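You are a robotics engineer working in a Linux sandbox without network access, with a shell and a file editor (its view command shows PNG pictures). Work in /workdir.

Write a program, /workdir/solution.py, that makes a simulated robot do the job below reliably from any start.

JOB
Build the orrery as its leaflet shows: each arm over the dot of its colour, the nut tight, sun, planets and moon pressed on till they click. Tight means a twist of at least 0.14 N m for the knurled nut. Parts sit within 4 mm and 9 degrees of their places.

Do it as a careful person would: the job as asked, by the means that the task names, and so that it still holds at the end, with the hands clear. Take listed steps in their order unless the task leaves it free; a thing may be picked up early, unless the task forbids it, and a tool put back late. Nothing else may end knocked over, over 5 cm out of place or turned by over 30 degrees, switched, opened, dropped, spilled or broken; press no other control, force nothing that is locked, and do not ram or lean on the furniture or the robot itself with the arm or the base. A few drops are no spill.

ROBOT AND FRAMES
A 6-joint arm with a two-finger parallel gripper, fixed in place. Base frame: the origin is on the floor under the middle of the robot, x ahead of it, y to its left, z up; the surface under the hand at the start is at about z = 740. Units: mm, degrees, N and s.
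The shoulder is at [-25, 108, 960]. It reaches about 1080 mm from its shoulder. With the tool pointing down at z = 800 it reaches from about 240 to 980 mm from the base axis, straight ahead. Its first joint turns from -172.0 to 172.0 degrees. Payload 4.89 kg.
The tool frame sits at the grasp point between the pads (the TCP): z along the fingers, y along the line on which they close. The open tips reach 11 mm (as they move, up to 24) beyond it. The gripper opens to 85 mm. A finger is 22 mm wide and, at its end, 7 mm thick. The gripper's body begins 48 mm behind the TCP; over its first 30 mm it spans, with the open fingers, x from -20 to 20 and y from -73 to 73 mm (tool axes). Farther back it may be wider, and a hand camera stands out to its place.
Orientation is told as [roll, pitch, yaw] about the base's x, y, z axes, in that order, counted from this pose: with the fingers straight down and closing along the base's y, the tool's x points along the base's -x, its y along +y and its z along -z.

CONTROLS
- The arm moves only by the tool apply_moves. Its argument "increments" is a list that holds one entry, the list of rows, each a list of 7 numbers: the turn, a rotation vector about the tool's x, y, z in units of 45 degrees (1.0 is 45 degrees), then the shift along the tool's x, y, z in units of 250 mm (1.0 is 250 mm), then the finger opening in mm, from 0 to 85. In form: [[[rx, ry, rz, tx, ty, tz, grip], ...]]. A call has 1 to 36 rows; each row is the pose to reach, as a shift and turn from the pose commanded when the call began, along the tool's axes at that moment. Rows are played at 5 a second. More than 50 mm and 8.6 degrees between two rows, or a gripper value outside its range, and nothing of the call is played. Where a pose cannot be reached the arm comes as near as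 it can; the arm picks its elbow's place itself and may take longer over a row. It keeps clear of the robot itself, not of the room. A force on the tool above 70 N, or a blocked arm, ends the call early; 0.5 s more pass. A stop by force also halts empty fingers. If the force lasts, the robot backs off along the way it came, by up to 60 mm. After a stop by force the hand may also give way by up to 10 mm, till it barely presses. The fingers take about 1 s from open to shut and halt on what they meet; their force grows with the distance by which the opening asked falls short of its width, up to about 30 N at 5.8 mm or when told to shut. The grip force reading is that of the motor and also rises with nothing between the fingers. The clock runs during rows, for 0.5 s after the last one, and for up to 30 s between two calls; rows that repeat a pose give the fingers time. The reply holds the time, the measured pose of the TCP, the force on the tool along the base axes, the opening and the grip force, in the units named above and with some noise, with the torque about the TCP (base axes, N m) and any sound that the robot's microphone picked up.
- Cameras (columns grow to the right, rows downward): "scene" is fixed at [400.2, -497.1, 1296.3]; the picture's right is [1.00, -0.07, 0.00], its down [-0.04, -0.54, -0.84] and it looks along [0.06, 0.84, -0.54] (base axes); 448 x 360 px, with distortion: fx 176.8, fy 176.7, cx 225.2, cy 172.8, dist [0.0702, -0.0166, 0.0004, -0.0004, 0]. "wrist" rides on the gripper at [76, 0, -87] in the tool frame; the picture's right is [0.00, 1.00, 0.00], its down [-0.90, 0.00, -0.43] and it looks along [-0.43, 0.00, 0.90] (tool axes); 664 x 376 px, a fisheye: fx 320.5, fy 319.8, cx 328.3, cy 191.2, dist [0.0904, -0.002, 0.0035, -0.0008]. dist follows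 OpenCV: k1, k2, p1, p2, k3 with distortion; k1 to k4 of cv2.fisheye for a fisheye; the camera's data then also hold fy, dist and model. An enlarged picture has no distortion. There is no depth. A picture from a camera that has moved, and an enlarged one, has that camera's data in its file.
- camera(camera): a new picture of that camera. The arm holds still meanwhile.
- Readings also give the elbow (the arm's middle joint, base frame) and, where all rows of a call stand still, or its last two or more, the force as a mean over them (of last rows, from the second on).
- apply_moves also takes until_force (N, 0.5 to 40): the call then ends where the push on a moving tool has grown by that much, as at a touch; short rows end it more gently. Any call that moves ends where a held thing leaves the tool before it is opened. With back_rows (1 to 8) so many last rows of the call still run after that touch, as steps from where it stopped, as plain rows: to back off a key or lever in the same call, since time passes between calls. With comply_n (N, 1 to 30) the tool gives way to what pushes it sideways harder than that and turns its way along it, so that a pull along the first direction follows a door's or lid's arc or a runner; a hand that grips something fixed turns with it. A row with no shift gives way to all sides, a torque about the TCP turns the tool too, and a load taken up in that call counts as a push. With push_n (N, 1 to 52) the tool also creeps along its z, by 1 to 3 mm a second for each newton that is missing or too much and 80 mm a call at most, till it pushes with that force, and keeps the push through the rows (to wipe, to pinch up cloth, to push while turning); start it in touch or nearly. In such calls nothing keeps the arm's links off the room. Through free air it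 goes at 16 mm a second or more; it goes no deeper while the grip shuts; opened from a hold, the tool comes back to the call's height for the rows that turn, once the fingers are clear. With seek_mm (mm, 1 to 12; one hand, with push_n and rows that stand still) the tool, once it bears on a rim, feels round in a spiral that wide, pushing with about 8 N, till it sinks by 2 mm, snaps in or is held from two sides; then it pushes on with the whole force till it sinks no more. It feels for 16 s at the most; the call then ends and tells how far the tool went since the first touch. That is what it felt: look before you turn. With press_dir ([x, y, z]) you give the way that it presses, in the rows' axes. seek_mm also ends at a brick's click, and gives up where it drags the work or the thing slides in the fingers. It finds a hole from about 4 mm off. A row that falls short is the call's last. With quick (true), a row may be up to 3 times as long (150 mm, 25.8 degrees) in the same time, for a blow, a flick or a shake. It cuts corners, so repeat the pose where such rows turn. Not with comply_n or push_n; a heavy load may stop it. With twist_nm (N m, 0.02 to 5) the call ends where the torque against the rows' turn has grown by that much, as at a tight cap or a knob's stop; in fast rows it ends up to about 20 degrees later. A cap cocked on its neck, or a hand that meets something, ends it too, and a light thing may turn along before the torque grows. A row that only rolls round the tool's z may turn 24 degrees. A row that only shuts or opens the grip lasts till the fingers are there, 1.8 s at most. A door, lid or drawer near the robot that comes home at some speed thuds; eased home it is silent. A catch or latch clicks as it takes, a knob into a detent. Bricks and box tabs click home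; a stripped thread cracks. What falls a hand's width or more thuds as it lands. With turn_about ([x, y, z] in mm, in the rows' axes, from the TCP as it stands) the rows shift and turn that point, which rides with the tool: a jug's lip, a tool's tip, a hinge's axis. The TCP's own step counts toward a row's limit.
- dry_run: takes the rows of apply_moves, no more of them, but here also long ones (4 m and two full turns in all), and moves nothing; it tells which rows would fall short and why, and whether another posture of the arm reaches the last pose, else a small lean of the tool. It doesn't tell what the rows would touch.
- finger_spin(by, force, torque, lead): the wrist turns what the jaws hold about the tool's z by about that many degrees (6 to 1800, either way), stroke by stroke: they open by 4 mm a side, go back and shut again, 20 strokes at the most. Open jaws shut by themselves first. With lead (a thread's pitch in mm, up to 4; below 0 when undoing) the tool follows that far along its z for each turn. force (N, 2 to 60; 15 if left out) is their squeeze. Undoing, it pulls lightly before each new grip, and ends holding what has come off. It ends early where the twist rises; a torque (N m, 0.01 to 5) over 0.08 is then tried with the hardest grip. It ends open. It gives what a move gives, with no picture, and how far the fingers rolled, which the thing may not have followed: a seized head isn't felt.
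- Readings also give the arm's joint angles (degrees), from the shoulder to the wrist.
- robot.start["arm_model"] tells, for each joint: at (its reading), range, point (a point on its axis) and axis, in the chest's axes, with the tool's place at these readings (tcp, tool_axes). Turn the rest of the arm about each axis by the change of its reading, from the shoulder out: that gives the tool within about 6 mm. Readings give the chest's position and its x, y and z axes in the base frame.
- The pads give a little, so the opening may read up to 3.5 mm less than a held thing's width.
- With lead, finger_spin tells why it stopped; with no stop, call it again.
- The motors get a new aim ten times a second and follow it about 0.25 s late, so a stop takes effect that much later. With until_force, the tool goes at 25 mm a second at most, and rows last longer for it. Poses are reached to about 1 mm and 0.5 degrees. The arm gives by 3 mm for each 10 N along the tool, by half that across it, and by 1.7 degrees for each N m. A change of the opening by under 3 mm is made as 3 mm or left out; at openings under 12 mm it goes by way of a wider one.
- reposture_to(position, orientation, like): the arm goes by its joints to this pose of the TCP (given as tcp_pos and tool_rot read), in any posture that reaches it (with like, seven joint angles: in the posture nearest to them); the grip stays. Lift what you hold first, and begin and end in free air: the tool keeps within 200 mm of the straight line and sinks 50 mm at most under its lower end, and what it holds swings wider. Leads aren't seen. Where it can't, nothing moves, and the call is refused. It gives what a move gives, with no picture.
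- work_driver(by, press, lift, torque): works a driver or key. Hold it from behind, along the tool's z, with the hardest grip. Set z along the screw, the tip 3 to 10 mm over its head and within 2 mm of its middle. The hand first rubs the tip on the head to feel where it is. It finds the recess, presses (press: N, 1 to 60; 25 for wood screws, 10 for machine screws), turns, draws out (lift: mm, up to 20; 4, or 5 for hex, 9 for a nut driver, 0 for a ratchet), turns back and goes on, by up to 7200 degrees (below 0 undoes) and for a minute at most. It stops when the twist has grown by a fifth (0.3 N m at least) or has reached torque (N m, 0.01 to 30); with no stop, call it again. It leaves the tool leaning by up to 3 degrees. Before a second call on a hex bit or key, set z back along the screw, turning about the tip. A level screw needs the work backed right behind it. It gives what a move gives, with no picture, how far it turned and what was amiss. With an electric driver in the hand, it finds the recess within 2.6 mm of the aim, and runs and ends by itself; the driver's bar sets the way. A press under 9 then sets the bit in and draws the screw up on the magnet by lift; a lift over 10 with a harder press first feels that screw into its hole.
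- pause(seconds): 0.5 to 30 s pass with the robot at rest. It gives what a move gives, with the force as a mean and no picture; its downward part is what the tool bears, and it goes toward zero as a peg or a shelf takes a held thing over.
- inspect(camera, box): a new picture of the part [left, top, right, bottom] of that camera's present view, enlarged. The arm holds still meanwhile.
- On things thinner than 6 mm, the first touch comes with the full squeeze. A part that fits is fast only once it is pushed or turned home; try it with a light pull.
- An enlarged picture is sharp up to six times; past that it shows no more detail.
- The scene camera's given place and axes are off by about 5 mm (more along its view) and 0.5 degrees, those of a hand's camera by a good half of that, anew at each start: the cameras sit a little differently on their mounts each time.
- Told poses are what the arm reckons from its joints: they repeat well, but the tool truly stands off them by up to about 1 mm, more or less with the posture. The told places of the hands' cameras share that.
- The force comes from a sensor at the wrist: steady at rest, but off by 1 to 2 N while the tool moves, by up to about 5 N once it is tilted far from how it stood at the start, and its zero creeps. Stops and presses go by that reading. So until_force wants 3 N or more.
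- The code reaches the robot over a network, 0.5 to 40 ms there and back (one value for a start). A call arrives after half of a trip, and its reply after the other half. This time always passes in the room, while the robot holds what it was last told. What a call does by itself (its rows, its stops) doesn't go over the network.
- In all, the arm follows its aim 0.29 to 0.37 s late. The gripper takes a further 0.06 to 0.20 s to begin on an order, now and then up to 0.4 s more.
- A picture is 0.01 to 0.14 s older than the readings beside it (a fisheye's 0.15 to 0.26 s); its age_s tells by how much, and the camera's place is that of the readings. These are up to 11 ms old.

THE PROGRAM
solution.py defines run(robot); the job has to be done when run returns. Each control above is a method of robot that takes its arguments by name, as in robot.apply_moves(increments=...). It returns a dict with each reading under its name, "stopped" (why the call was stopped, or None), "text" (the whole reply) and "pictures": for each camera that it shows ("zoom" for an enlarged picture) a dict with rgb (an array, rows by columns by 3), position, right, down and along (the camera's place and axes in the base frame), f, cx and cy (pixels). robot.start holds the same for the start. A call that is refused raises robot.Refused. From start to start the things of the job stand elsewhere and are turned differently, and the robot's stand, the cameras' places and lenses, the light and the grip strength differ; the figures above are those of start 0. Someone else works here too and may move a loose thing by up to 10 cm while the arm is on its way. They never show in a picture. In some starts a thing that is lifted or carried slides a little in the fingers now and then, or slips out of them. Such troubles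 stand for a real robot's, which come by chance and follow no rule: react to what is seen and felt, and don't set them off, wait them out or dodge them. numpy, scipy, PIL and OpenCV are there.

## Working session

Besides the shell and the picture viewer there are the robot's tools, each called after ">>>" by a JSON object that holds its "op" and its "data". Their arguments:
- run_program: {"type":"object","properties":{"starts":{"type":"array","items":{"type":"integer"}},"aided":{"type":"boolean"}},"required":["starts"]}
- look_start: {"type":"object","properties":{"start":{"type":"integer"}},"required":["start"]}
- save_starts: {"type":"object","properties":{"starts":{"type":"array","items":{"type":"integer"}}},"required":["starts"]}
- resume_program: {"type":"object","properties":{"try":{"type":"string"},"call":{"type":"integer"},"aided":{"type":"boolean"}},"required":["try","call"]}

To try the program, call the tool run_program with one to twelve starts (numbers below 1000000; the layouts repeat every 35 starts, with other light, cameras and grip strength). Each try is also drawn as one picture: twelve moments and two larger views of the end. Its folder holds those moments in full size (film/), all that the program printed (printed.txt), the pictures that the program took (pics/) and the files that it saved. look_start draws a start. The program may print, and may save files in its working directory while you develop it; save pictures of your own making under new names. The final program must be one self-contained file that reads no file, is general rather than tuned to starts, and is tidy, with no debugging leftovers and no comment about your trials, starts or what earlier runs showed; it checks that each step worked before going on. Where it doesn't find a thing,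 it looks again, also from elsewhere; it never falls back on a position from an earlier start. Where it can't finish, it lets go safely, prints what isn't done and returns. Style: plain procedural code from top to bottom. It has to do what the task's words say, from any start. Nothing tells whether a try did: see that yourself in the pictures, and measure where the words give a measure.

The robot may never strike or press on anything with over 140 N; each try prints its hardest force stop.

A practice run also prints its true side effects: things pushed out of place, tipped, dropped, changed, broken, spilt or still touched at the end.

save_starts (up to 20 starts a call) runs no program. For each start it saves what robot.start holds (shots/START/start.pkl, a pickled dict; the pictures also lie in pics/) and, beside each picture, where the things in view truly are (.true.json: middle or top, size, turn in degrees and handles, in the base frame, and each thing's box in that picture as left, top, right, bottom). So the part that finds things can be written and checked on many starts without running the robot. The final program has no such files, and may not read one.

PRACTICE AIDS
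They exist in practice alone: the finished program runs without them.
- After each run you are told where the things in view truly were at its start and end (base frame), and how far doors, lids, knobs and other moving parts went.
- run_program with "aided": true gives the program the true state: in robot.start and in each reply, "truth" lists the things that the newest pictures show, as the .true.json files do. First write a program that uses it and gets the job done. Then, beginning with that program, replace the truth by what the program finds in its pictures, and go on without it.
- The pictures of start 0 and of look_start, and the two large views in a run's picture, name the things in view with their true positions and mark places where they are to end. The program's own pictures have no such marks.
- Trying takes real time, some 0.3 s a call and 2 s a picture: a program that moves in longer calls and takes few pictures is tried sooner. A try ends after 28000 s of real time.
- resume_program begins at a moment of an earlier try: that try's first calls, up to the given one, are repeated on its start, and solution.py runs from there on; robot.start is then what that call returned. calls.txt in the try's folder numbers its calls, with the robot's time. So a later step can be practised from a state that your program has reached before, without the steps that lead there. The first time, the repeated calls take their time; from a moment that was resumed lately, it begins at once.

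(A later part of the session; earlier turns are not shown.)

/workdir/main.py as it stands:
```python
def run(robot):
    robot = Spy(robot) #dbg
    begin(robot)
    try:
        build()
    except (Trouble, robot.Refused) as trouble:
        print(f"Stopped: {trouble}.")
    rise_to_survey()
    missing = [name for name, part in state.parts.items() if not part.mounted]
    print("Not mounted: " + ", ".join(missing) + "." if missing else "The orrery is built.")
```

View /tmp/m.png

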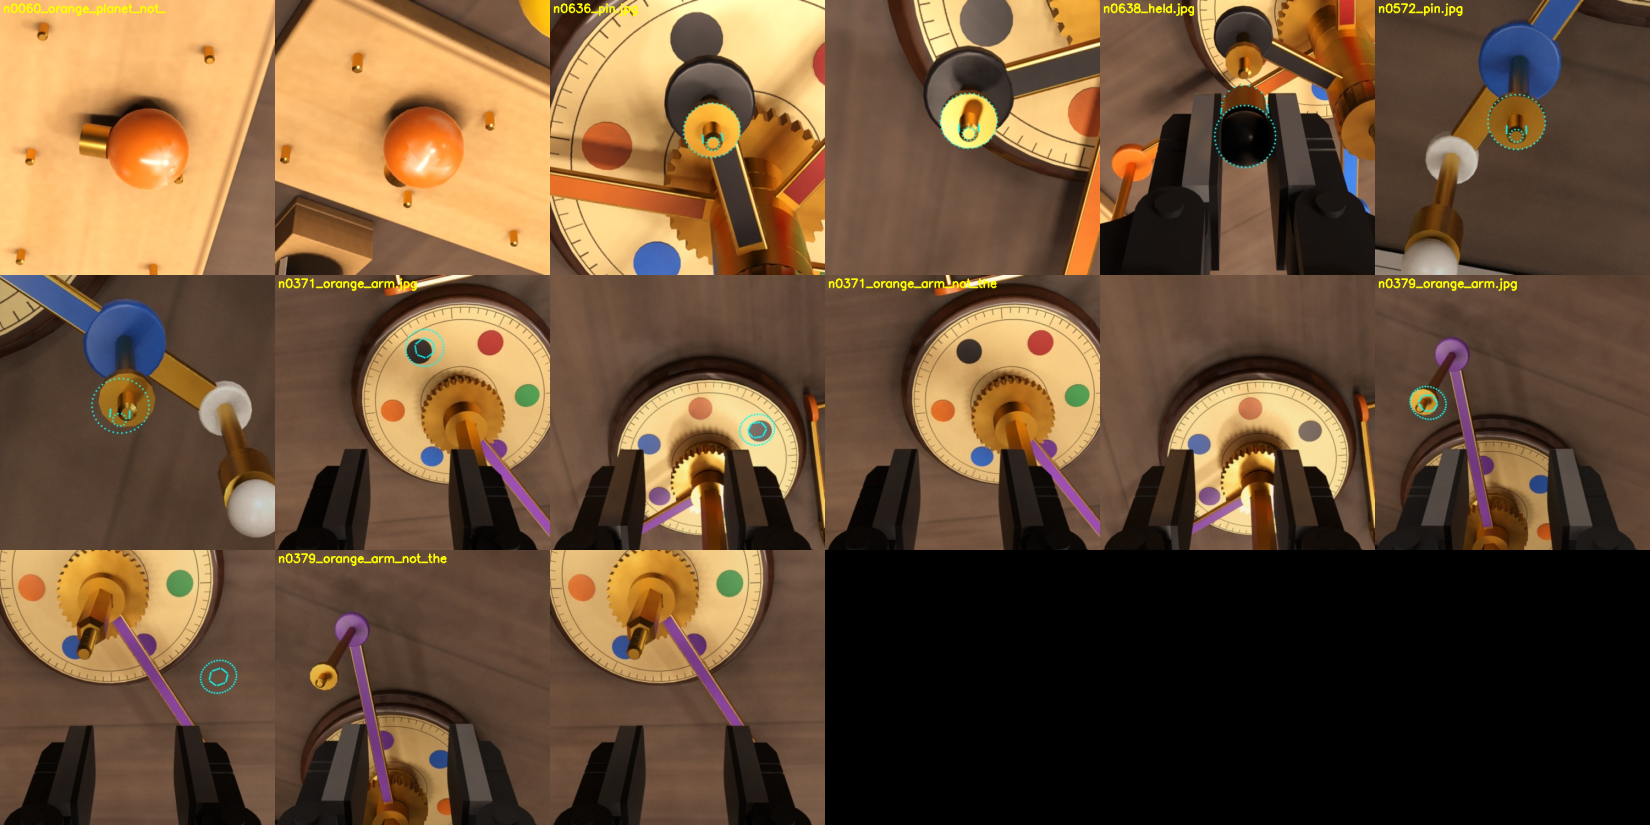

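```bash
cd /workdir && wc -l src/*.py main.py devlog.py && cat src/a_head.py src/b_geom.py src/c_arm.py src/d_cam.py src/e_fit.py
```

```text
   39 src/a_head.py
   47 src/b_geom.py
  128 src/c_arm.py
   95 src/d_cam.py
  196 src/e_fit.py
  101 src/f_base.py
  230 src/g_parts.py
  138 src/h_map.py
   77 src/i_move.py
  195 src/j_find.py
  178 src/k_grip.py
  271 src/l_mount.py
   56 src/y_begin.py
   10 main.py
   34 devlog.py
 1795 total
"""Builds the orrery: gear, six arms, nut, then sun, planets and moon.

Lengths are in mm and angles in degrees, in the robot's base frame. A pose of the tool is a
position p and a matrix R whose columns are the tool's axes.
"""
from functools import lru_cache
from types import SimpleNamespace as Record

import cv2
import numpy as np
from scipy import ndimage
from scipy.optimize import least_squares, linear_sum_assignment
from scipy.spatial.transform import Rotation

UP = np.array([0.0, 0.0, 1.0])
TOOL_DOWN = np.diag([-1.0, 1.0, -1.0])

TABLE = 740.0
DIAL, SEAT, HEX_TOP, PIN_TOP, THREAD_TOP = TABLE + np.array([23.0, 40.0, 125.0, 142.0, 145.0])
DOT_CIRCLE, DOT_RADIUS = 47.0, 8.5
HUB_RADIUS, HOLE_FLATS, BAR_HEIGHT = 13.0, 12.4, 4.0
SLEEVE, PIN_LENGTH = 9.6, 8.5

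# The arms in the leaflet's order: how far out their posts stand, and how high they are.
ARMS = {"purple": (142.0, 92.0), "orange": (122.0, 80.0), "red": (102.0, 68.0),
        "blue": (88.0, 56.0), "green": (68.0, 43.0), "black": (52.0, 31.0)}
MOON_POST = 116.0
# The spheres: colour and radius of the ball.
SPHERES = {"black planet": ("black", 7.0), "green planet": ("green", 10.0), "moon": ("white", 6.0),
           "blue planet": ("blue", 10.5), "red planet": ("red", 8.0), "orange planet": ("orange", 15.0),
           "purple planet": ("purple", 11.0), "sun": ("yellow", 18.0)}

state = Record()


class Trouble(Exception):
    """A step that did not work; the text says why."""


# ---------------------------------------------------------------- geometry

def unit(v):
    v = np.asarray(v, float)
    return v / np.maximum(np.linalg.norm(v, axis=-1, keepdims=True), 1e-12)


def length(v):
    return np.linalg.norm(v, axis=-1)


def heading(degrees):
    """The level unit vector(s) at this bearing."""
    a = np.radians(degrees)
    return np.stack([np.cos(a), np.sin(a), np.zeros_like(a)], -1)


def bearing(v):
    return np.degrees(np.arctan2(v[1], v[0]))


def wrapped(degrees, period=360.0):
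    return (degrees + period / 2) % period - period / 2


def turn(axis, degrees):
    return Rotation.from_rotvec(unit(axis) * degrees, degrees=True).as_matrix()


def angle_between(a, b):
    return np.degrees(np.arccos(np.clip(unit(a) @ unit(b), -1, 1)))


def swing(a, b):
    """The smallest rotation that takes direction a to direction b."""
    return turn(np.cross(a, b), angle_between(a, b))


def at_height(p, z):
    return np.array([p[0], p[1], z], float)


def tool_frame(yaw, lean=0.0):
    """Fingers down, the camera looking towards yaw; a positive lean takes the camera up over the tips."""
    return turn(UP, yaw) @ turn([0, 1, 0], lean) @ TOOL_DOWN


# ---------------------------------------------------------------- the arm

def read_arm_model(start):
    """Link lengths and joint ranges of the arm."""
    model = start["arm_model"]
    point = np.array(model["point"]) + start["chest position"]
    side = np.array(model["axis"][1])
    down = np.array(model["tool_axes"])[:, 2]
    wrist = point[6] + down * ((point[5] - point[6]) @ down)

    def flat(v):
        return length(v - side * (v @ side))

    return Record(origin=point[0], upper=flat(point[3] - point[1]), fore=flat(point[4] - point[3]),
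                  knuckle=flat(wrist - point[4]), offset=(wrist - point[0]) @ side,
                  inset=(wrist - point[4]) @ side,
                  hand=length(np.array(model["tcp"]) + start["chest position"] - wrist),
                  ranges=np.array(model["range"])[[0, 1, 3, 4, 5, 6]])


def posture(p, R):
    """Joint angles for a pose, the slack left in reach, and points along the wrist and forearm."""
    arm, z = state.arm, R[:, 2]
    wrist = p - arm.hand * z
    v = wrist - arm.origin
    pan = bearing(v) - np.degrees(np.arcsin(min(1.0, arm.offset / max(length(v[:2]), 1e-6))))
    out, side = heading(pan), heading(pan + 90)
    ahead = unit(np.cross(z, side))
    knuckle = wrist - arm.knuckle * ahead
    far, high = (knuckle - arm.origin) @ out, knuckle[2] - arm.origin[2]
    span = np.hypot(far, high)
    bend = np.arccos(np.clip((span ** 2 - arm.upper ** 2 - arm.fore ** 2) / (2 * arm.upper * arm.fore), -1, 1))
    lift = np.arctan2(far, high) - np.arctan2(arm.fore * np.sin(bend), arm.upper + arm.fore * np.cos(bend))
    pitch = np.degrees(lift + bend - np.arctan2(ahead @ out, ahead[2])) + 90
    roll = np.degrees(np.arctan2(np.cross(ahead, -R[:, 0]) @ z, -R[:, 0] @ ahead))
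    joints = np.array([pan, np.degrees(lift), np.degrees(bend), pitch, angle_between(z, side), roll])
    elbow = arm.origin + arm.upper * (np.sin(lift) * out + np.cos(lift) * UP) + (arm.offset - arm.inset) * side
    return Record(joints=joints, slack=arm.upper + arm.fore - span, ahead=ahead,
                  chain=np.array([wrist, knuckle, knuckle - arm.inset * side, elbow]))


def pan_of(point):
    return bearing(point - state.arm.origin)


def reachable(p, R, slack=6.0):
    pose = posture(p, R)
    low, high = state.arm.ranges.T
    margin = np.array([3, 3, 3, 3, 3, 2.5])
    clear_of_stand = length((p - state.arm.origin)[:2]) > np.interp(pan_of(p), [45, 75], [300, 375])
    return bool(pose.slack > slack and clear_of_stand and np.all(pose.joints > low + margin)
                and np.all(pose.joints < high - margin) and 18 < pose.joints[4] < 162)


def between(p0, R0, p1, R1, share):
    """A pose on the straight way between two poses, on which the last joint turns evenly."""
    p = p0 + (p1 - p0) * share
    R = turn(np.cross(R0[:, 2], R1[:, 2]), angle_between(R0[:, 2], R1[:, 2]) * share) @ R0
    roll = posture(p0, R0).joints[5] * (1 - share) + posture(p1, R1).joints[5] * share
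    return p, turn(R[:, 2], roll - posture(p, R).joints[5]) @ R


def take_readings(reply, asked=None):
    """Notes a reply, and where the arm now aims: near the asked pose if it got there, else where it stands."""
    state.reply = reply
    state.p = np.array(reply["tcp_pos"], float)
    state.R = Rotation.from_euler("xyz", reply["tool_rot"], degrees=True).as_matrix() @ TOOL_DOWN
    state.width = reply["grip_width"]
    state.force = np.array(reply.get("mean force", reply["ft_force"]), float)
    state.heard += str(reply.get("heard", ""))
    state.aim = state.p, state.R
    if asked is not None and length(asked[0] - state.p) < 1.6:
        slip = Rotation.from_matrix(state.R @ asked[1].T).as_rotvec()
        state.aim = asked[0] + 0.25 * (state.p - asked[0]), Rotation.from_rotvec(0.4 * slip).as_matrix() @ asked[1]
    return reply


def play(poses, **options):
    """Plays poses, one a row. Tells whether all of them were played."""
    p0, R0 = state.aim
    rows = [[*Rotation.from_matrix(R0.T @ R).as_rotvec(degrees=True) / 45, *R0.T @ (p - p0) / 250, state.grip]
            for p, R in poses]
    if "press_dir" in options:
        options["press_dir"] = (R0.T @ options["press_dir"]).tolist()
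    reply = state.robot.apply_moves(increments=[np.array(rows).tolist()], **options)
    done = not reply["stopped"] and "out of reach" not in reply["text"]
    take_readings(reply, poses[-1] if done and "push_n" not in options and "comply_n" not in options else None)
    part = state.held
    if part and state.width < 6:
        part.at, state.held = at_height(state.p, TABLE), None
        raise Trouble(f"the {part.name} is no longer in the fingers")
    return done


def straight_way(p0, R0, p1, R1, step):
    """Poses on the way between two poses, both included, at most step mm and one row's turn apart."""
    count = max(1, int(np.ceil(length(p1 - p0) / step)))
    while True:
        poses = [between(p0, R0, p1, R1, i / count) for i in range(count + 1)]
        largest = np.degrees(max(Rotation.from_matrix(a[1].T @ b[1]).magnitude() for a, b in zip(poses, poses[1:])))
        if largest < 7.8:
            return poses
        count = int(count * largest / 7.8) + 1


def follow(poses, **options):
    """Plays any number of poses and comes to rest at the last. Tells whether it got there."""
    return all(play(poses[i:i + 34] + poses[i:i + 34][-1:] * 2, **options) for i in range(0, len(poses), 34))


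def move(p, R=None, step=45.0, **options):
    return follow(straight_way(*state.aim, p, state.aim[1] if R is None else R, step)[1:], **options)


def stand(rows, **options):
    return play([state.aim] * rows, **options)


def set_grip(width):
    state.grip = float(np.clip(width, 0, 85))
    stand(2)


def tip_reach(width):
    """How far the fingertips stand out beyond the tool's point at this opening."""
    return np.sqrt(57.5 ** 2 - (width / 2 - 5.5) ** 2) - 33.0


# ---------------------------------------------------------------- pictures

def as_view(picture):
    """A picture with its camera's place, corrected for how the camera sits on its mount."""
    view = Record(rgb=picture["rgb"], told=picture, centre=np.array([picture["cx"], picture["cy"]]),
                  focal=np.array([picture["f"], picture.get("fy", picture["f"])]),
                  dist=picture.get("dist"), p=state.p, R=state.R, width=state.width)
    remount(view, state.mount)
    return view


def remount(view, mount):
    axes = np.array([view.told["right"], view.told["down"], view.told["along"]], float).T
    view.eye = view.told["position"] + axes @ mount[:3]
    view.axes = axes @ Rotation.from_rotvec(mount[3:], degrees=True).as_matrix()


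def fisheye_radius(angle, k):
    return angle * (1 + angle ** 2 * (k[0] + angle ** 2 * (k[1] + angle ** 2 * (k[2] + angle ** 2 * k[3]))))


def project(view, points):
    """Pixels (column, row) of points."""
    v = (points - view.eye) @ view.axes
    if view.dist is None:
        return v[..., :2] / np.maximum(v[..., 2:], 1e-3) * view.focal + view.centre
    off = np.maximum(length(v[..., :2]), 1e-9)
    radius = fisheye_radius(np.minimum(np.arctan2(off, v[..., 2]), 1.4), view.dist)
    return v[..., :2] * (radius / off)[..., None] * view.focal + view.centre


def rays(view, pixels):
    """Unit directions in which pixels look."""
    flat = (np.asarray(pixels, float) - view.centre) / view.focal
    off = np.maximum(length(flat), 1e-9)
    if view.dist is not None:
        angles = np.linspace(0, 1.4, 400)
        flat = flat * (np.tan(np.interp(off, fisheye_radius(angles, view.dist), angles)) / off)[..., None]
    return unit(np.concatenate([flat, np.ones_like(flat[..., :1])], -1) @ view.axes.T)


def on_level(view, pixels, z):
    """The points at height z that pixels show."""
    d = rays(view, pixels)
    return view.eye + d * ((z - view.eye[2]) / np.minimum(d[..., 2:], -1e-3))


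def sample(image, pixels):
    """Image values at pixels, which may lie between whole ones."""
    flat = np.asarray(pixels, np.float32).reshape(-1, 2)
    padded = np.resize(flat, (-(-len(flat) // 1024) * 1024, 2)).reshape(-1, 1024, 2)
    values = cv2.remap(image, padded, None, cv2.INTER_LINEAR, borderMode=cv2.BORDER_REPLICATE)
    return values.reshape(-1, *image.shape[2:])[:len(flat)].reshape(*np.shape(pixels)[:-1], *image.shape[2:])


def in_picture(view, pixels, margin=0.0):
    size = np.array(view.rgb.shape[1::-1])
    return np.all((pixels >= margin) & (pixels <= size - 1 - margin), -1)


def read_camera(start):
    """The wrist camera's lens and its told place on the tool."""
    view = as_view(start["pictures"]["wrist"])
    return Record(centre=view.centre, focal=view.focal, dist=view.dist, rgb=view.rgb,
                  eye=state.R.T @ (view.eye - state.p), axes=state.R.T @ view.axes)


def camera_at(p, R):
    """The wrist camera as it would stand with the tool at this pose."""
    lens = state.lens
    return Record(centre=lens.centre, focal=lens.focal, dist=lens.dist, rgb=lens.rgb,
                  eye=p + R @ lens.eye, axes=R @ lens.axes)


def wide_view():
    return as_view(state.robot.camera(camera="wrist")["pictures"]["wrist"])


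def close_view(point, radius):
    """An enlarged picture of all within radius of a point."""
    camera = camera_at(state.p, state.R)
    half = min(max(camera.focal[0] * radius / length(point - camera.eye), 40), 185)
    size = np.array(camera.rgb.shape[1::-1])
    middle = np.clip(project(camera, point), half, size - half)
    box = [int(round(v)) for v in (*(middle - half), *(middle + half))]
    return as_view(state.robot.inspect(camera="wrist", box=box)["pictures"]["zoom"])


def viewing_pose(point, distance, yaw, lean, raised=0.0):
    """The pose from which the camera sees point, raised by so many degrees from the picture's middle."""
    R = tool_frame(yaw, lean)
    sight = state.lens.axes @ [0, -np.sin(np.radians(raised)), np.cos(np.radians(raised))]
    return point - R @ (state.lens.eye + sight * distance), R


# ---------------------------------------------------------------- fitting outlines to pictures
# An outline is an array of rows [x, y, z, tx, ty, tz, shown]: points on an edge, its direction there,
# and 0 where the thing itself hides the point.

def across(axis):
    """Two unit vectors square to axis and to each other."""
    first = unit(np.cross(axis, [0.31, 0.93, 0.17]))
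    return first, np.cross(unit(axis), first)


def circle(centre, radius, axis=UP, count=40):
    u, v = across(axis)
    a = np.linspace(0, 2 * np.pi, count, endpoint=False)[:, None]
    return np.hstack([centre + radius * (np.cos(a) * u + np.sin(a) * v), np.cos(a) * v - np.sin(a) * u, np.ones_like(a)])


def line(a, b, count=8):
    return np.hstack([np.linspace(a, b, count), np.tile([*unit(np.subtract(b, a)), 1.0], (count, 1))])


def hexagon(centre, flats, count=5):
    corners = centre + heading(30 + 60.0 * np.arange(7)) * flats / np.sqrt(3)
    return np.vstack([line(a + (b - a) * 0.15, a + (b - a) * 0.85, count) for a, b in zip(corners, corners[1:])])


def placed(outline, at, axes):
    return np.hstack([outline[:, :3] @ axes.T + at, outline[:, 3:6] @ axes.T, outline[:, 6:]])


def ball_rim(centre, radius, eye, count=48):
    back = radius / length(eye - centre)
    return circle(centre + (eye - centre) * back ** 2, radius * np.sqrt(1 - back ** 2), eye - centre, count)


def rod_sides(a, b, radius, eye, count=8):
    side = unit(np.cross(b - a, eye - a)) * radius
    return np.vstack([line(a + side, b + side, count), line(a - side, b - side, count)])


def colours(view):
    """The picture in Lab, lightly smoothed."""
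    if not hasattr(view, "lab"):
        view.lab = cv2.cvtColor(cv2.GaussianBlur(view.rgb.astype(np.float32) / 255, (0, 0), 1.0), cv2.COLOR_RGB2Lab)
    return view.lab


def outline_pixels(view, outline):
    """Where an outline falls in a picture, and its normals there."""
    pixels = project(view, outline[..., :3])
    along = unit(project(view, outline[..., :3] + 0.05 * outline[..., 3:6]) - pixels)
    return pixels, along[..., ::-1] * [1, -1]


def usable(view, outline, pixels):
    return (outline[..., 6] > 0) & shown(view, pixels)


def edge_score(view, outline, spread=1.5):
    """How well outlines (the last two axes) lie on edges of the picture, from 0 to 1."""
    lab = colours(view)
    pixels, normals = outline_pixels(view, outline)
    over = length(sample(lab, pixels + spread * normals) - sample(lab, pixels - spread * normals))
    sideways = spread * normals[..., ::-1] * [1, -1]
    along = length(sample(lab, pixels + sideways) - sample(lab, pixels - sideways))
    strength = np.maximum(over - along - 0.5, 0)
    seen = usable(view, outline, pixels)
    return (seen * strength / (strength + 4)).sum(-1) / np.maximum(seen.sum(-1), 0.5 * outline[..., 6].sum(-1) + 1)


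def best_shift(view, outline, reach, step=0.5):
    """The level shift of at most reach that lays an outline best on the picture's edges, and its score."""
    grid = np.mgrid[-reach:reach + 1e-6:step, -reach:reach + 1e-6:step].reshape(2, -1).T
    shifts = np.pad(grid[length(grid) <= reach], ((0, 0), (0, 5)))
    spread = max(1.5, 0.7 * step * view.focal[0] / length(outline[0, :3] - view.eye))
    scores = edge_score(view, outline + shifts[:, None], spread)
    return shifts[scores.argmax(), :3], scores.max()


def find_edges(view, outline, reach):
    """For each point of an outline, the clearest edge within reach (mm) along its normal."""
    pixels, normals = outline_pixels(view, outline)
    scale = length(outline[:, :3] - view.eye).mean() / view.focal[0]
    steps = np.linspace(-1, 1, 25) * max(reach / scale, 2.5)
    places = pixels[:, None] + normals[:, None] * steps[:, None]
    lab = colours(view)
    slope = length(sample(lab, places + normals[:, None]) - sample(lab, places - normals[:, None]))
    peaks = (slope[:, 1:-1] >= slope[:, :-2]) & (slope[:, 1:-1] > slope[:, 2:])
    merit = peaks * np.sqrt(slope[:, 1:-1]) * (1 - 0.6 * np.linspace(-1, 1, 23) ** 2)
    best, rows = merit.argmax(1) + 1, np.arange(len(pixels))
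    before, peak, after = (slope[rows, best + i] for i in (-1, 0, 1))
    offset = steps[best] + (steps[1] - steps[0]) * np.clip(0.5 * (after - before) / (2 * peak - before - after + 1e-6), -1, 1)
    weight = (merit.max(1) > 0) * usable(view, outline, pixels) * np.clip((peak - 1.2) / 4, 0, 1)
    return Record(pixels=pixels + normals * offset[:, None], normals=normals, weight=weight, scale=scale,
                  seen=usable(view, outline, pixels))


def fit_outline(views, outline_of, guess, reaches=(1.2, 0.6, 0.4), doubt=5.0):
    """Moves the parameters of outline_of(parameters, view) till it lies on the pictures' edges.

    doubt tells how far each parameter may be from the guess. Gives the parameters and the share
    of the outline that then lies on an edge.
    """
    guess = values = np.array(guess, float)
    for reach in reaches:
        found = [find_edges(view, outline_of(values, view), reach) for view in views]

        def gaps(x):
            return [((project(view, outline_of(x, view)[:, :3]) - edges.pixels) * edges.normals).sum(1) * edges.scale
                    for view, edges in zip(views, found)]

        weight = np.concatenate([edges.weight for edges in found])
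        values = least_squares(lambda x: np.r_[np.concatenate(gaps(x)) * weight, 0.15 * (x - guess) / doubt],
                               values, loss="cauchy", f_scale=0.3 * reach, max_nfev=12).x
    seen = np.concatenate([edges.seen for edges in found])
    near = np.abs(np.concatenate(gaps(values))) < max(0.25, 0.8 * found[0].scale)
    return values, (near & (weight > 0.25)).sum() / max(seen.sum(), 0.3 * len(seen))


def hand_boxes(width):
    """The hand as boxes in its own axes, for the finger on the +y side and the middle: (low, high) corners."""
    half, tip = width / 2, tip_reach(width)
    return [([-11, half, tip - 38], [11, half + 7.5, tip]),
            ([-11, half + 7, tip - 38], [11, half + 12, tip - 14]),
            ([-14, half - 1, tip - 52], [14, half + 30, tip - 36]),
            ([-20, min(half, 8), -80], [20, half + 16, tip - 50 if width < 30 else -48]),
            ([-20, half - 2, -50], [20, half + 16, tip - 38])]


def finger_mask(view):
    """Where the fingers are in a picture."""
    if not hasattr(view, "fingers"):
        view.fingers = np.zeros(view.rgb.shape[:2], np.uint8)
        for mirror in ([1, 1, 1], [1, -1, 1]):
            for low, high in hand_boxes(view.width):
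                corners = np.array(np.meshgrid(*zip(np.array(low) - 0.7, np.array(high) + 0.7))).reshape(3, -1).T
                pixels = project(view, view.p + (corners * mirror) @ view.R.T)
                cv2.fillConvexPoly(view.fingers, cv2.convexHull(np.clip(pixels, -9000, 9000).astype(np.int32)), 1)
    return view.fingers


def shown(view, pixels, margin=3):
    """Which pixels lie in the picture and clear of the fingers."""
    return in_picture(view, pixels, margin) & (sample(finger_mask(view), pixels) == 0)


def level_grid(corner, count, step, z):
    """Points of a square grid; x grows along a row and y from row to row."""
    y, x = np.mgrid[:count, :count] * step
    return np.stack([x + corner[0], y + corner[1], np.full(x.shape, float(z))], -1)


def disc(radius):
    size = 2 * int(round(radius)) + 1
    return cv2.getStructuringElement(cv2.MORPH_ELLIPSE, (size, size))


def from_above(view, image, grid):
    """An image of the view laid out on a level grid, and which points of the grid the view shows."""
    pixels = project(view, grid).astype(np.float32)
    blur = 0.45 * length(grid[0, 1] - grid[0, 0]) * view.focal[0] / (view.eye[2] - grid[0, 0, 2])
    if blur > 1:
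        image = cv2.GaussianBlur(image, (0, 0), blur)
    free = cv2.remap(1 - finger_mask(view), pixels, None, cv2.INTER_NEAREST)
    return cv2.remap(image, pixels, None, cv2.INTER_LINEAR, borderMode=cv2.BORDER_REPLICATE), free.astype(np.float32)


def outline_maps(views, grid, outlines):
    """For each flat outline, how well the views show it about each point of a level grid."""
    step = length(grid[0, 1] - grid[0, 0])
    edges, count = 0, 0
    for view in views:
        lab, free = from_above(view, colours(view), grid)
        dx, dy = cv2.Sobel(lab, -1, 1, 0) / 4, cv2.Sobel(lab, -1, 0, 1) / 4
        power = (dx ** 2 + dy ** 2).sum(-1)
        free = cv2.erode(free, disc(2))
        edges = edges + np.dstack([(dx ** 2 - dy ** 2).sum(-1), (2 * dx * dy).sum(-1)]) * (free / (power + 150))[..., None]
        count = count + free
    edges = edges / np.maximum(count, 1)[..., None]
    maps = []
    for outline in outlines:
        half = int(np.abs(outline[:, :2]).max() / step) + 2
        kernel = np.zeros((2 * half + 1, 2 * half + 1, 2), np.float32)
        column, row = (outline[:, :2] / step + half).round().astype(int).T
        tx, ty = outline[:, 3:5].T
        np.add.at(kernel, (row, column), np.stack([ty ** 2 - tx ** 2, -2 * tx * ty], -1) / len(outline))
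        maps.append(sum(cv2.filter2D(edges[..., i], -1, kernel[..., i]) for i in (0, 1)))
    return np.array(maps)


def peaks(scores, grid, count, least):
    """The best points of a map, with their scores."""
    rows, columns = np.nonzero((scores >= cv2.dilate(scores, disc(7))) & (scores > least))
    best = np.argsort(-scores[rows, columns])[:count]
    return [(grid[rows[i], columns[i]], scores[rows[i], columns[i]]) for i in best]
```

```bash
cd /workdir && cat src/f_base.py src/g_parts.py
```

```text
# ---------------------------------------------------------------- colours

HUES = {"red": (-10, 20, 0.5), "purple": (52, 30, 0.22), "blue": (128, 32, 0.18), "green": (-140, 27, 0.28),
        "orange": (-51, 15, 0.6), "yellow": (-84, 15, 0.65), "brass": (-72, 32, 0.45)}
WHITE_TINT = np.array([-0.25, 0.2])


def log_colours(view):
    logs = np.log(cv2.GaussianBlur(view.rgb.astype(np.float32), (0, 0), 0.8) + 6)
    return np.dstack([logs[..., 0] - logs[..., 1], logs[..., 2] - logs[..., 1], logs.mean(-1)])


def tints(view):
    """For each pixel: how much redder, bluer and brighter it is than the table (logarithms)."""
    if not hasattr(view, "tint"):
        view.tint = log_colours(view) - state.wood
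        wood = (length(view.tint[..., :2]) < 0.05) & (np.abs(view.tint[..., 2]) < 0.6)
        if wood.mean() > 0.12:
            view.tint[..., 2] -= np.median(view.tint[wood, 2])
    return view.tint


def likeness(tint, colour):
    """How much tints look like a colour, from 0 to 1."""
    off = tint[..., :2] - WHITE_TINT
    if colour in ("black", "white"):
        shade = -0.35 - tint[..., 2] if colour == "black" else tint[..., 2] - 0.3
        return (np.clip(shade / 0.25, 0, 1) * np.clip((0.42 - length(off)) / 0.12, 0, 1)).astype(np.float32)
    hue, spread, least = HUES[colour]
    wrong = np.abs(wrapped(np.degrees(np.arctan2(off[..., 1], off[..., 0])) - hue))
    return (np.clip((length(off) - least) / 0.15, 0, 1) * np.clip((spread - wrong) / 8, 0, 1)).astype(np.float32)


def tints_at(views, points):
    """The tints of points in all views that show them."""
    return np.vstack([sample(tints(view), pixels)[shown(view, pixels)]
                      for view in views for pixels in [project(view, points)]])


def colour_costs(samples):
    """For each colour of the arms, how badly it fits tints of which glare may have paled many."""
    off = samples[:, :2] - WHITE_TINT
    off = np.median(off[length(off) >= np.quantile(length(off), 0.5)], 0)
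    return np.array([length(off) * 2.5 if colour == "black"
                     else abs(wrapped(bearing(off) - HUES[colour][0])) / 25 + 4 * max(0.0, HUES[colour][2] - length(off))
                     for colour in ARMS])


# ---------------------------------------------------------------- the base and the camera's mount

def dial_outline(place, view=None):
    """The six dots of a dial at place = (x, y, yaw)."""
    return np.vstack([circle(at_height(place, DIAL) + heading(place[2] + 60 * k) * DOT_CIRCLE, DOT_RADIUS, count=24)
                      for k in range(6)])


def fit_dial(view, place, reach):
    shift, _ = best_shift(view, dial_outline(place), reach, 1.0)
    return fit_outline([view], dial_outline, [*(place[:2] + shift[:2]), place[2]], (2.0, 1.0, 0.6), doubt=10.0)


def spot_dial(view, middle, radius):
    """The place of the dial within radius of middle, if the view shows it."""
    grid = level_grid(middle[:2] - radius, int(radius / 0.75), 1.5, DIAL)
    yaws = np.arange(0.0, 60.0, 4.0)
    maps = outline_maps([view], grid, [dial_outline([0, 0, yaw]) for yaw in yaws])
    for point, _ in peaks(maps.max(0), grid, 3, 0.15):
        column, row = ((point - grid[0, 0])[:2] / 1.5).round().astype(int)
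        place, quality = fit_dial(view, np.r_[point[:2], yaws[maps[:, row, column].argmax()]], 2)
        if quality > 0.55:
            return place
    return None


def dot_costs(views, place):
    """For each dot of a dial, how badly each colour fits it."""
    dots = at_height(place, DIAL) + heading(place[2] + 60 * np.arange(6)) * DOT_CIRCLE
    samples = [tints_at(views, circle(dot, 5.0, count=12)[:, :3]) for dot in dots]
    return [np.minimum(colour_costs(one), 4.0) if len(one) else np.zeros(6) for one in samples]


def read_dots(views, place):
    """The bearing of each colour's dot, counted from the dial's yaw."""
    return {list(ARMS)[colour]: 60.0 * k for k, colour in zip(*linear_sum_assignment(dot_costs(views, place)))}


def fit_mount(views, places):
    """How the camera sits on its mount, from views of the dial from several sides."""
    found = [find_edges(view, dial_outline(place), 0.6) for view, place in zip(views, places)]

    def gaps(x):
        outline = dial_outline(x[:3])[:, :3]
        for view in views:
            remount(view, x[3:])
        return np.concatenate([((project(view, outline) - edges.pixels) * edges.normals).sum(1) * edges.scale * edges.weight
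                               for view, edges in zip(views, found)] + [x[3:6] / 30, x[6:] / 3])

    fit = least_squares(gaps, np.r_[places[-1], state.mount], loss="soft_l1", f_scale=0.2)
    return fit.x[:3], fit.x[3:], np.sqrt(np.mean(gaps(fit.x) ** 2))


# ---------------------------------------------------------------- the parts
# A ring (gear, arm, nut) is at the middle of its underside, a sphere at the middle of its ball.
# Its axes have z upwards as it is mounted, and x along an arm's bar or towards a flat of the hole.

def drum(radius, low, high, x=0.0):
    """Points on an upright cylinder."""
    flat = np.mgrid[-radius:radius:2.0, -radius:radius:2.0, 0:1].reshape(3, -1).T
    rim = heading(np.linspace(0, 360, int(3 * radius) + 3)) * radius
    return [x, 0, 0] + np.vstack([flat[length(flat) < radius] + UP * z for z in (low, high)]
                                 + [rim + UP * z for z in np.linspace(low, high, int((high - low) / 6) + 2)])


def globe(radius, count):
    """Points on a ball."""
    z = np.linspace(-1, 1, count)[:, None]
    return radius * (heading(137.508 * np.arange(count)) * np.sqrt(1 - z ** 2) + UP * z)


def make_arm(colour):
    reach, height = ARMS[colour]
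    posts = [reach] + [MOON_POST] * (colour == "blue")
    shape = [drum(HUB_RADIUS, 0, 12), drum(11, 0, 7, reach)] + [drum(6, 0, height, x) for x in posts]
    shape += [drum(4, 0, BAR_HEIGHT, x) for x in np.arange(15, posts[-1], 5.0)]
    return Record(name=colour + " arm", kind="arm", colour=colour, width=2 * HUB_RADIUS, height=12.0,
                  reach=reach, posts=posts, shape=np.vstack(shape))


def make_sphere(name):
    colour, radius = SPHERES[name]
    stem, sleeve, brim = radius + SLEEVE, 8.0 if name == "sun" else 6.0, 20.0 if colour == "purple" else 0.0
    shape = [globe(0.96 * radius, int(4 * radius ** 2)), drum(sleeve, -stem, -radius), drum(max(brim, 1.0), -0.8, 0.8)]
    return Record(name=name, kind="sphere", colour=colour, width=2 * max(radius, brim), radius=radius, stem=stem,
                  sleeve=sleeve, brim=brim, shape=np.vstack(shape))


def make_parts():
    """The parts by name, in the order in which they are mounted."""
    rings = [Record(name="gear", kind="gear", width=54.0, height=10.0, shape=np.vstack([drum(27, 0, 6), drum(13, 0, 10)])),
             *map(make_arm, ARMS), Record(name="nut", kind="nut", width=27.0, height=12.0, shape=drum(13.5, 0, 12))]
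    for i, ring in enumerate(rings):
        ring.seat = SEAT + sum(below.height for below in rings[:i])
    parts = rings + [make_sphere(name) for name in SPHERES]
    for part in parts:
        part.at, part.axes, part.mounted, part.failed = None, np.eye(3), False, []
    return {part.name: part for part in parts}


def cloud(part, at, axes):
    return part.shape @ axes.T + at


def mounted_pose(part):
    """Where a part belongs on the orrery."""
    if part.kind != "sphere":
        return at_height(state.base, part.seat), turn(UP, state.base[2] + (state.dots[part.colour] if part.kind == "arm" else 0))
    return pin_place(part) + UP * (part.stem - PIN_LENGTH), np.eye(3)


def pin_place(part):
    """The top of the pin that takes a sphere."""
    if part.name == "sun":
        return at_height(state.base, THREAD_TOP)
    colour, out = ("blue", MOON_POST) if part.name == "moon" else (part.colour, ARMS[part.colour][0])
    return at_height(state.base, PIN_TOP) + heading(state.base[2] + state.dots[colour]) * out


def top_outline(part):
    """The edges of a ring's upper face, in its own axes."""
    top = UP * part.height
    if part.kind == "nut":
        return np.vstack([circle(top, 12.5), circle(top, 3.3, count=24)])
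    return np.vstack([circle(top, HUB_RADIUS), hexagon(top, HOLE_FLATS)])


def bar_outline(part, far):
    return np.vstack([line([17, side, BAR_HEIGHT], [far, side, BAR_HEIGHT], 10) for side in (-4, 4)])


def sphere_outline(part, at, axis, eye):
    """The ball's rim (48 points), then the edges of the sleeve and of the planet's ring, as seen from eye."""
    end = at - axis * part.stem
    mouth = np.vstack([circle(end, part.sleeve, axis, 20), circle(end, part.sleeve - 4, axis, 8)])
    if (eye - end) @ axis > 0:
        mouth[:, 6] = (mouth[:, :3] - end) @ (eye - end) > 0
        mouth[20:, 6] = 0
    outline = np.vstack([ball_rim(at, part.radius, eye), mouth,
                         rod_sides(end + axis * 0.7, end + axis * 8, part.sleeve, eye)])
    if part.brim:
        face = axis * np.sign((eye - at) @ axis) * 0.8
        crossing = eye + (outline[:, :3] - eye) * (((at - eye) @ axis) / ((outline[:, :3] - eye) @ axis))[:, None]
        outline[((outline[:, :3] - at) @ face < 0) & (length(crossing - at) < part.brim + 0.5), 6] = 0
        outline = np.vstack([outline, circle(at + face, part.brim, axis, 48)])
    sight = unit(outline[48:, :3] - eye)
    behind = (length(np.cross(sight, at - eye)) < part.radius + 0.4) & (length(outline[48:, :3] - eye) > length(at - eye))
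    outline[48:][behind, 6] = 0
    return outline


def part_outline(part, at, axes, eye):
    if part.kind == "sphere":
        return sphere_outline(part, at, axes[:, 2], eye)
    return placed(top_outline(part), at, axes)


def fit_part(views, part, at, axes, doubt, reaches=(1.5, 0.9, 0.5, 0.35), frame=np.eye(3)):
    """Fits a part's pose to pictures. doubt is for three shifts and three turns in the given frame."""
    def pose(x):
        return at + frame @ x[:3], Rotation.from_rotvec(frame @ x[3:], degrees=True).as_matrix() @ axes

    x, quality = fit_outline(views, lambda x, view: part_outline(part, *pose(x), view.eye), np.zeros(6), reaches,
                             np.array(doubt))
    return *pose(x), quality


def sleeve_foot(part, at, tilt):
    """The height of the lowest point of a sphere's sleeve."""
    return at[2] - part.stem * np.cos(np.radians(tilt)) - part.sleeve * np.sin(np.radians(tilt))


def fit_sphere(views, part, at):
    """The pose of a sphere whose ball is near at, and how well the views bear it out."""
    def evidence(at, axes):
        foot = sleeve_foot(part, at, angle_between(axes[:, :, 2], UP)) - TABLE
        total = 10 * np.minimum(foot + 1.5, 0) - 1.5 * np.clip(foot, 0, 4)
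        for view in views:
            outlines = np.array([sphere_outline(part, at, one[:, 2], view.eye)[48:] for one in axes])
            total += (edge_score(view, outlines, view.focal[0] / 600) - 0.25) * outlines[..., 6].sum(-1)
            sleeves = at - axes[:, None, :, 2] * (part.radius + np.array([3.0, 5.0, 7.0]))[:, None]
            brass = likeness(sample(tints(view), project(view, sleeves)), "brass").mean(1)
            total += (brass - 0.5) * outlines[:, 28:44, 6].sum(-1) / 2
        return total

    nearer = np.mean([(view.eye - at) / (view.eye - at)[2] for view in views], 0)
    at, _ = max((fit_outline(views, lambda x, view: ball_rim(x, part.radius, view.eye), at + nearer * up, (3.5, 2.0, 1.0, 0.5), 10.0)
                 for up in (0, 6, -6, 12, -12)), key=lambda fit: fit[1])
    lying = np.array([turn(UP, yaw) @ turn([0, 1, 0], tilt) for tilt in (45, 58, 68, 77, 86, 97, 109, 128, 148, 162, 175)
                      for yaw in range(0, 360, 6 if tilt < 120 else 15)])
    fits = [fit_part(views, part, at, np.eye(3), [3, 3, 3, 0.01, 0.01, 0.01])]
    fits += [fit_part(views, part, at, lying[i], [2, 2, 2, 4, 4, 6], (1.0, 0.6, 0.35))
             for i in np.argsort(-evidence(at, lying))[:4]]
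    merits = [evidence(at, axes[None])[0] + 60 * quality + 6 * (i == 0) for i, (at, axes, quality) in enumerate(fits)]
    return fits[int(np.argmax(merits))]


def fit_ring(views, part, at, yaw):
    """The pose of a ring that lies flat near at, and how well the views bear it out."""
    def outline_of(x, view):
        bar = [bar_outline(part, part.reach - 13)] if part.kind == "arm" else []
        return placed(np.vstack([top_outline(part)] + bar), x[:3], turn(UP, x[3]))

    at = at + best_shift(views[0], placed(top_outline(part)[:40], at, np.eye(3)), 2.5)[0]
    if part.kind == "gear":
        yaw = max(np.arange(0.0, 60.0, 3.0), key=lambda a: sum(edge_score(view, outline_of([*at, a], view)) for view in views))
    x, quality = fit_outline(views, outline_of, [*at, yaw], (1.5, 0.9, 0.5, 0.35), np.array([4, 4, 1.0, 5]))
    return x[:3], turn(UP, x[3]), quality


def arm_direction(views, part, at):
    """The bearing at which the views show this arm's bar leaving a hub at this place, and how clearly."""
    shape = np.vstack([bar_outline(part, part.reach - 13), circle([part.reach, 0, 5.0], 11.0, count=14)])
    yaws = np.arange(0.0, 360.0, 1.0)
    outlines = np.array([placed(shape, at, turn(UP, yaw)) for yaw in yaws])
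    scores = np.array([edge_score(view, outlines, max(1.5, view.focal[0] / 350)) for view in views])
    scores = np.sort(scores, 0)[-3:].mean(0)
    yaw = yaws[scores.argmax()]
    paint = tints_at(views, at + UP * BAR_HEIGHT + heading(yaw) * np.linspace(20, part.reach - 15, 12)[:, None])
    costs = colour_costs(paint) if len(paint) else np.full(6, 9.0)
    return yaw, scores.max() * (list(ARMS)[costs.argmin()] == part.colour)


def look_alikes(part):
    """Places on other parts and on the dial that could be taken for this part."""
    places = []
    for other in state.parts.values():
        if other is not part and other.at is not None and other.kind != "sphere":
            spots = [0] + (other.posts if other.kind == "arm" else [])
            places += [other.at + other.axes[:, 0] * out for out in spots
                       if part.kind != "sphere" or other.kind == "arm"]
    if part.kind == "sphere" and part.colour in state.dots:
        places.append(dot_place(part.colour))
    if part.colour == "yellow" if part.kind == "sphere" else True:
        places.append(at_height(state.base, DIAL))
    return np.array([place[:2] for place in places] + [[1e6, 1e6]])


def dot_place(colour):
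    return at_height(state.base, DIAL) + heading(state.base[2] + state.dots[colour]) * DOT_CIRCLE


def ball_map(views, grid, part):
    """How much each point of a grid looks like the middle of the part's ball."""
    step = length(grid[0, 1] - grid[0, 0])
    half = int((1.25 * part.radius + 5) / step)
    out = length(np.mgrid[-half:half + 1, -half:half + 1].T) * step
    inner, outer = out < part.radius - 1, (out > 1.25 * part.radius + 1) & (out < half * step)
    kernel = (inner / inner.sum() - 1.3 * outer / outer.sum()).astype(np.float32)
    total, count = 0, 0
    for view in views:
        like, free = from_above(view, likeness(tints(view), part.colour), grid)
        free = cv2.erode(free, disc(0.7 * part.radius / step))
        total, count = total + free * cv2.filter2D(like, -1, kernel), count + free
    return total / (count + 0.3)


def sightings(views, part, middle, radius):
    """Places within about radius of middle where the views may show a part, the likeliest first."""
    def grid_at(z, step):
        return level_grid(middle[:2] - radius, int(2 * radius / step), step, z)

    found = []
    if part.kind == "sphere":
        for z in [middle[2]] if middle[2] > HEX_TOP else TABLE + 0.9 * part.radius + np.array([0, 11, 23]):
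            grid = grid_at(z, 1.0 if radius < 200 else 2.0)
            found += [(at, score, 0.0) for at, score in peaks(ball_map(views, grid, part), grid, 8, 0.2)]
    else:
        grid = grid_at(TABLE + part.height, 1.0)
        outer, inner = {"gear": (26.0, 6.5), "arm": (HUB_RADIUS, 6.5), "nut": (12.7, 3.3)}[part.kind]
        maps = outline_maps(views, grid, [circle(np.zeros(3), r, count=64) for r in (outer, inner)])
        for at, score in peaks(np.sqrt(np.maximum(maps, 0.02).prod(0)), grid, 14, 0.17):
            at = at_height(at, TABLE)
            yaw, clear = arm_direction(views, part, at) if part.kind == "arm" else (0.0, 1.0)
            found += [(at, score * clear, yaw)] * bool(clear > 0.25)
    taken, best = look_alikes(part), []
    for at, score, yaw in sorted(found, key=lambda sighting: -sighting[1]):
        if length(taken - at[:2]).min() > 11 or at[2] > HEX_TOP:
            best.append(Record(at=at, yaw=yaw, score=score))
            taken = np.vstack([taken, at[:2]])
    return best
```

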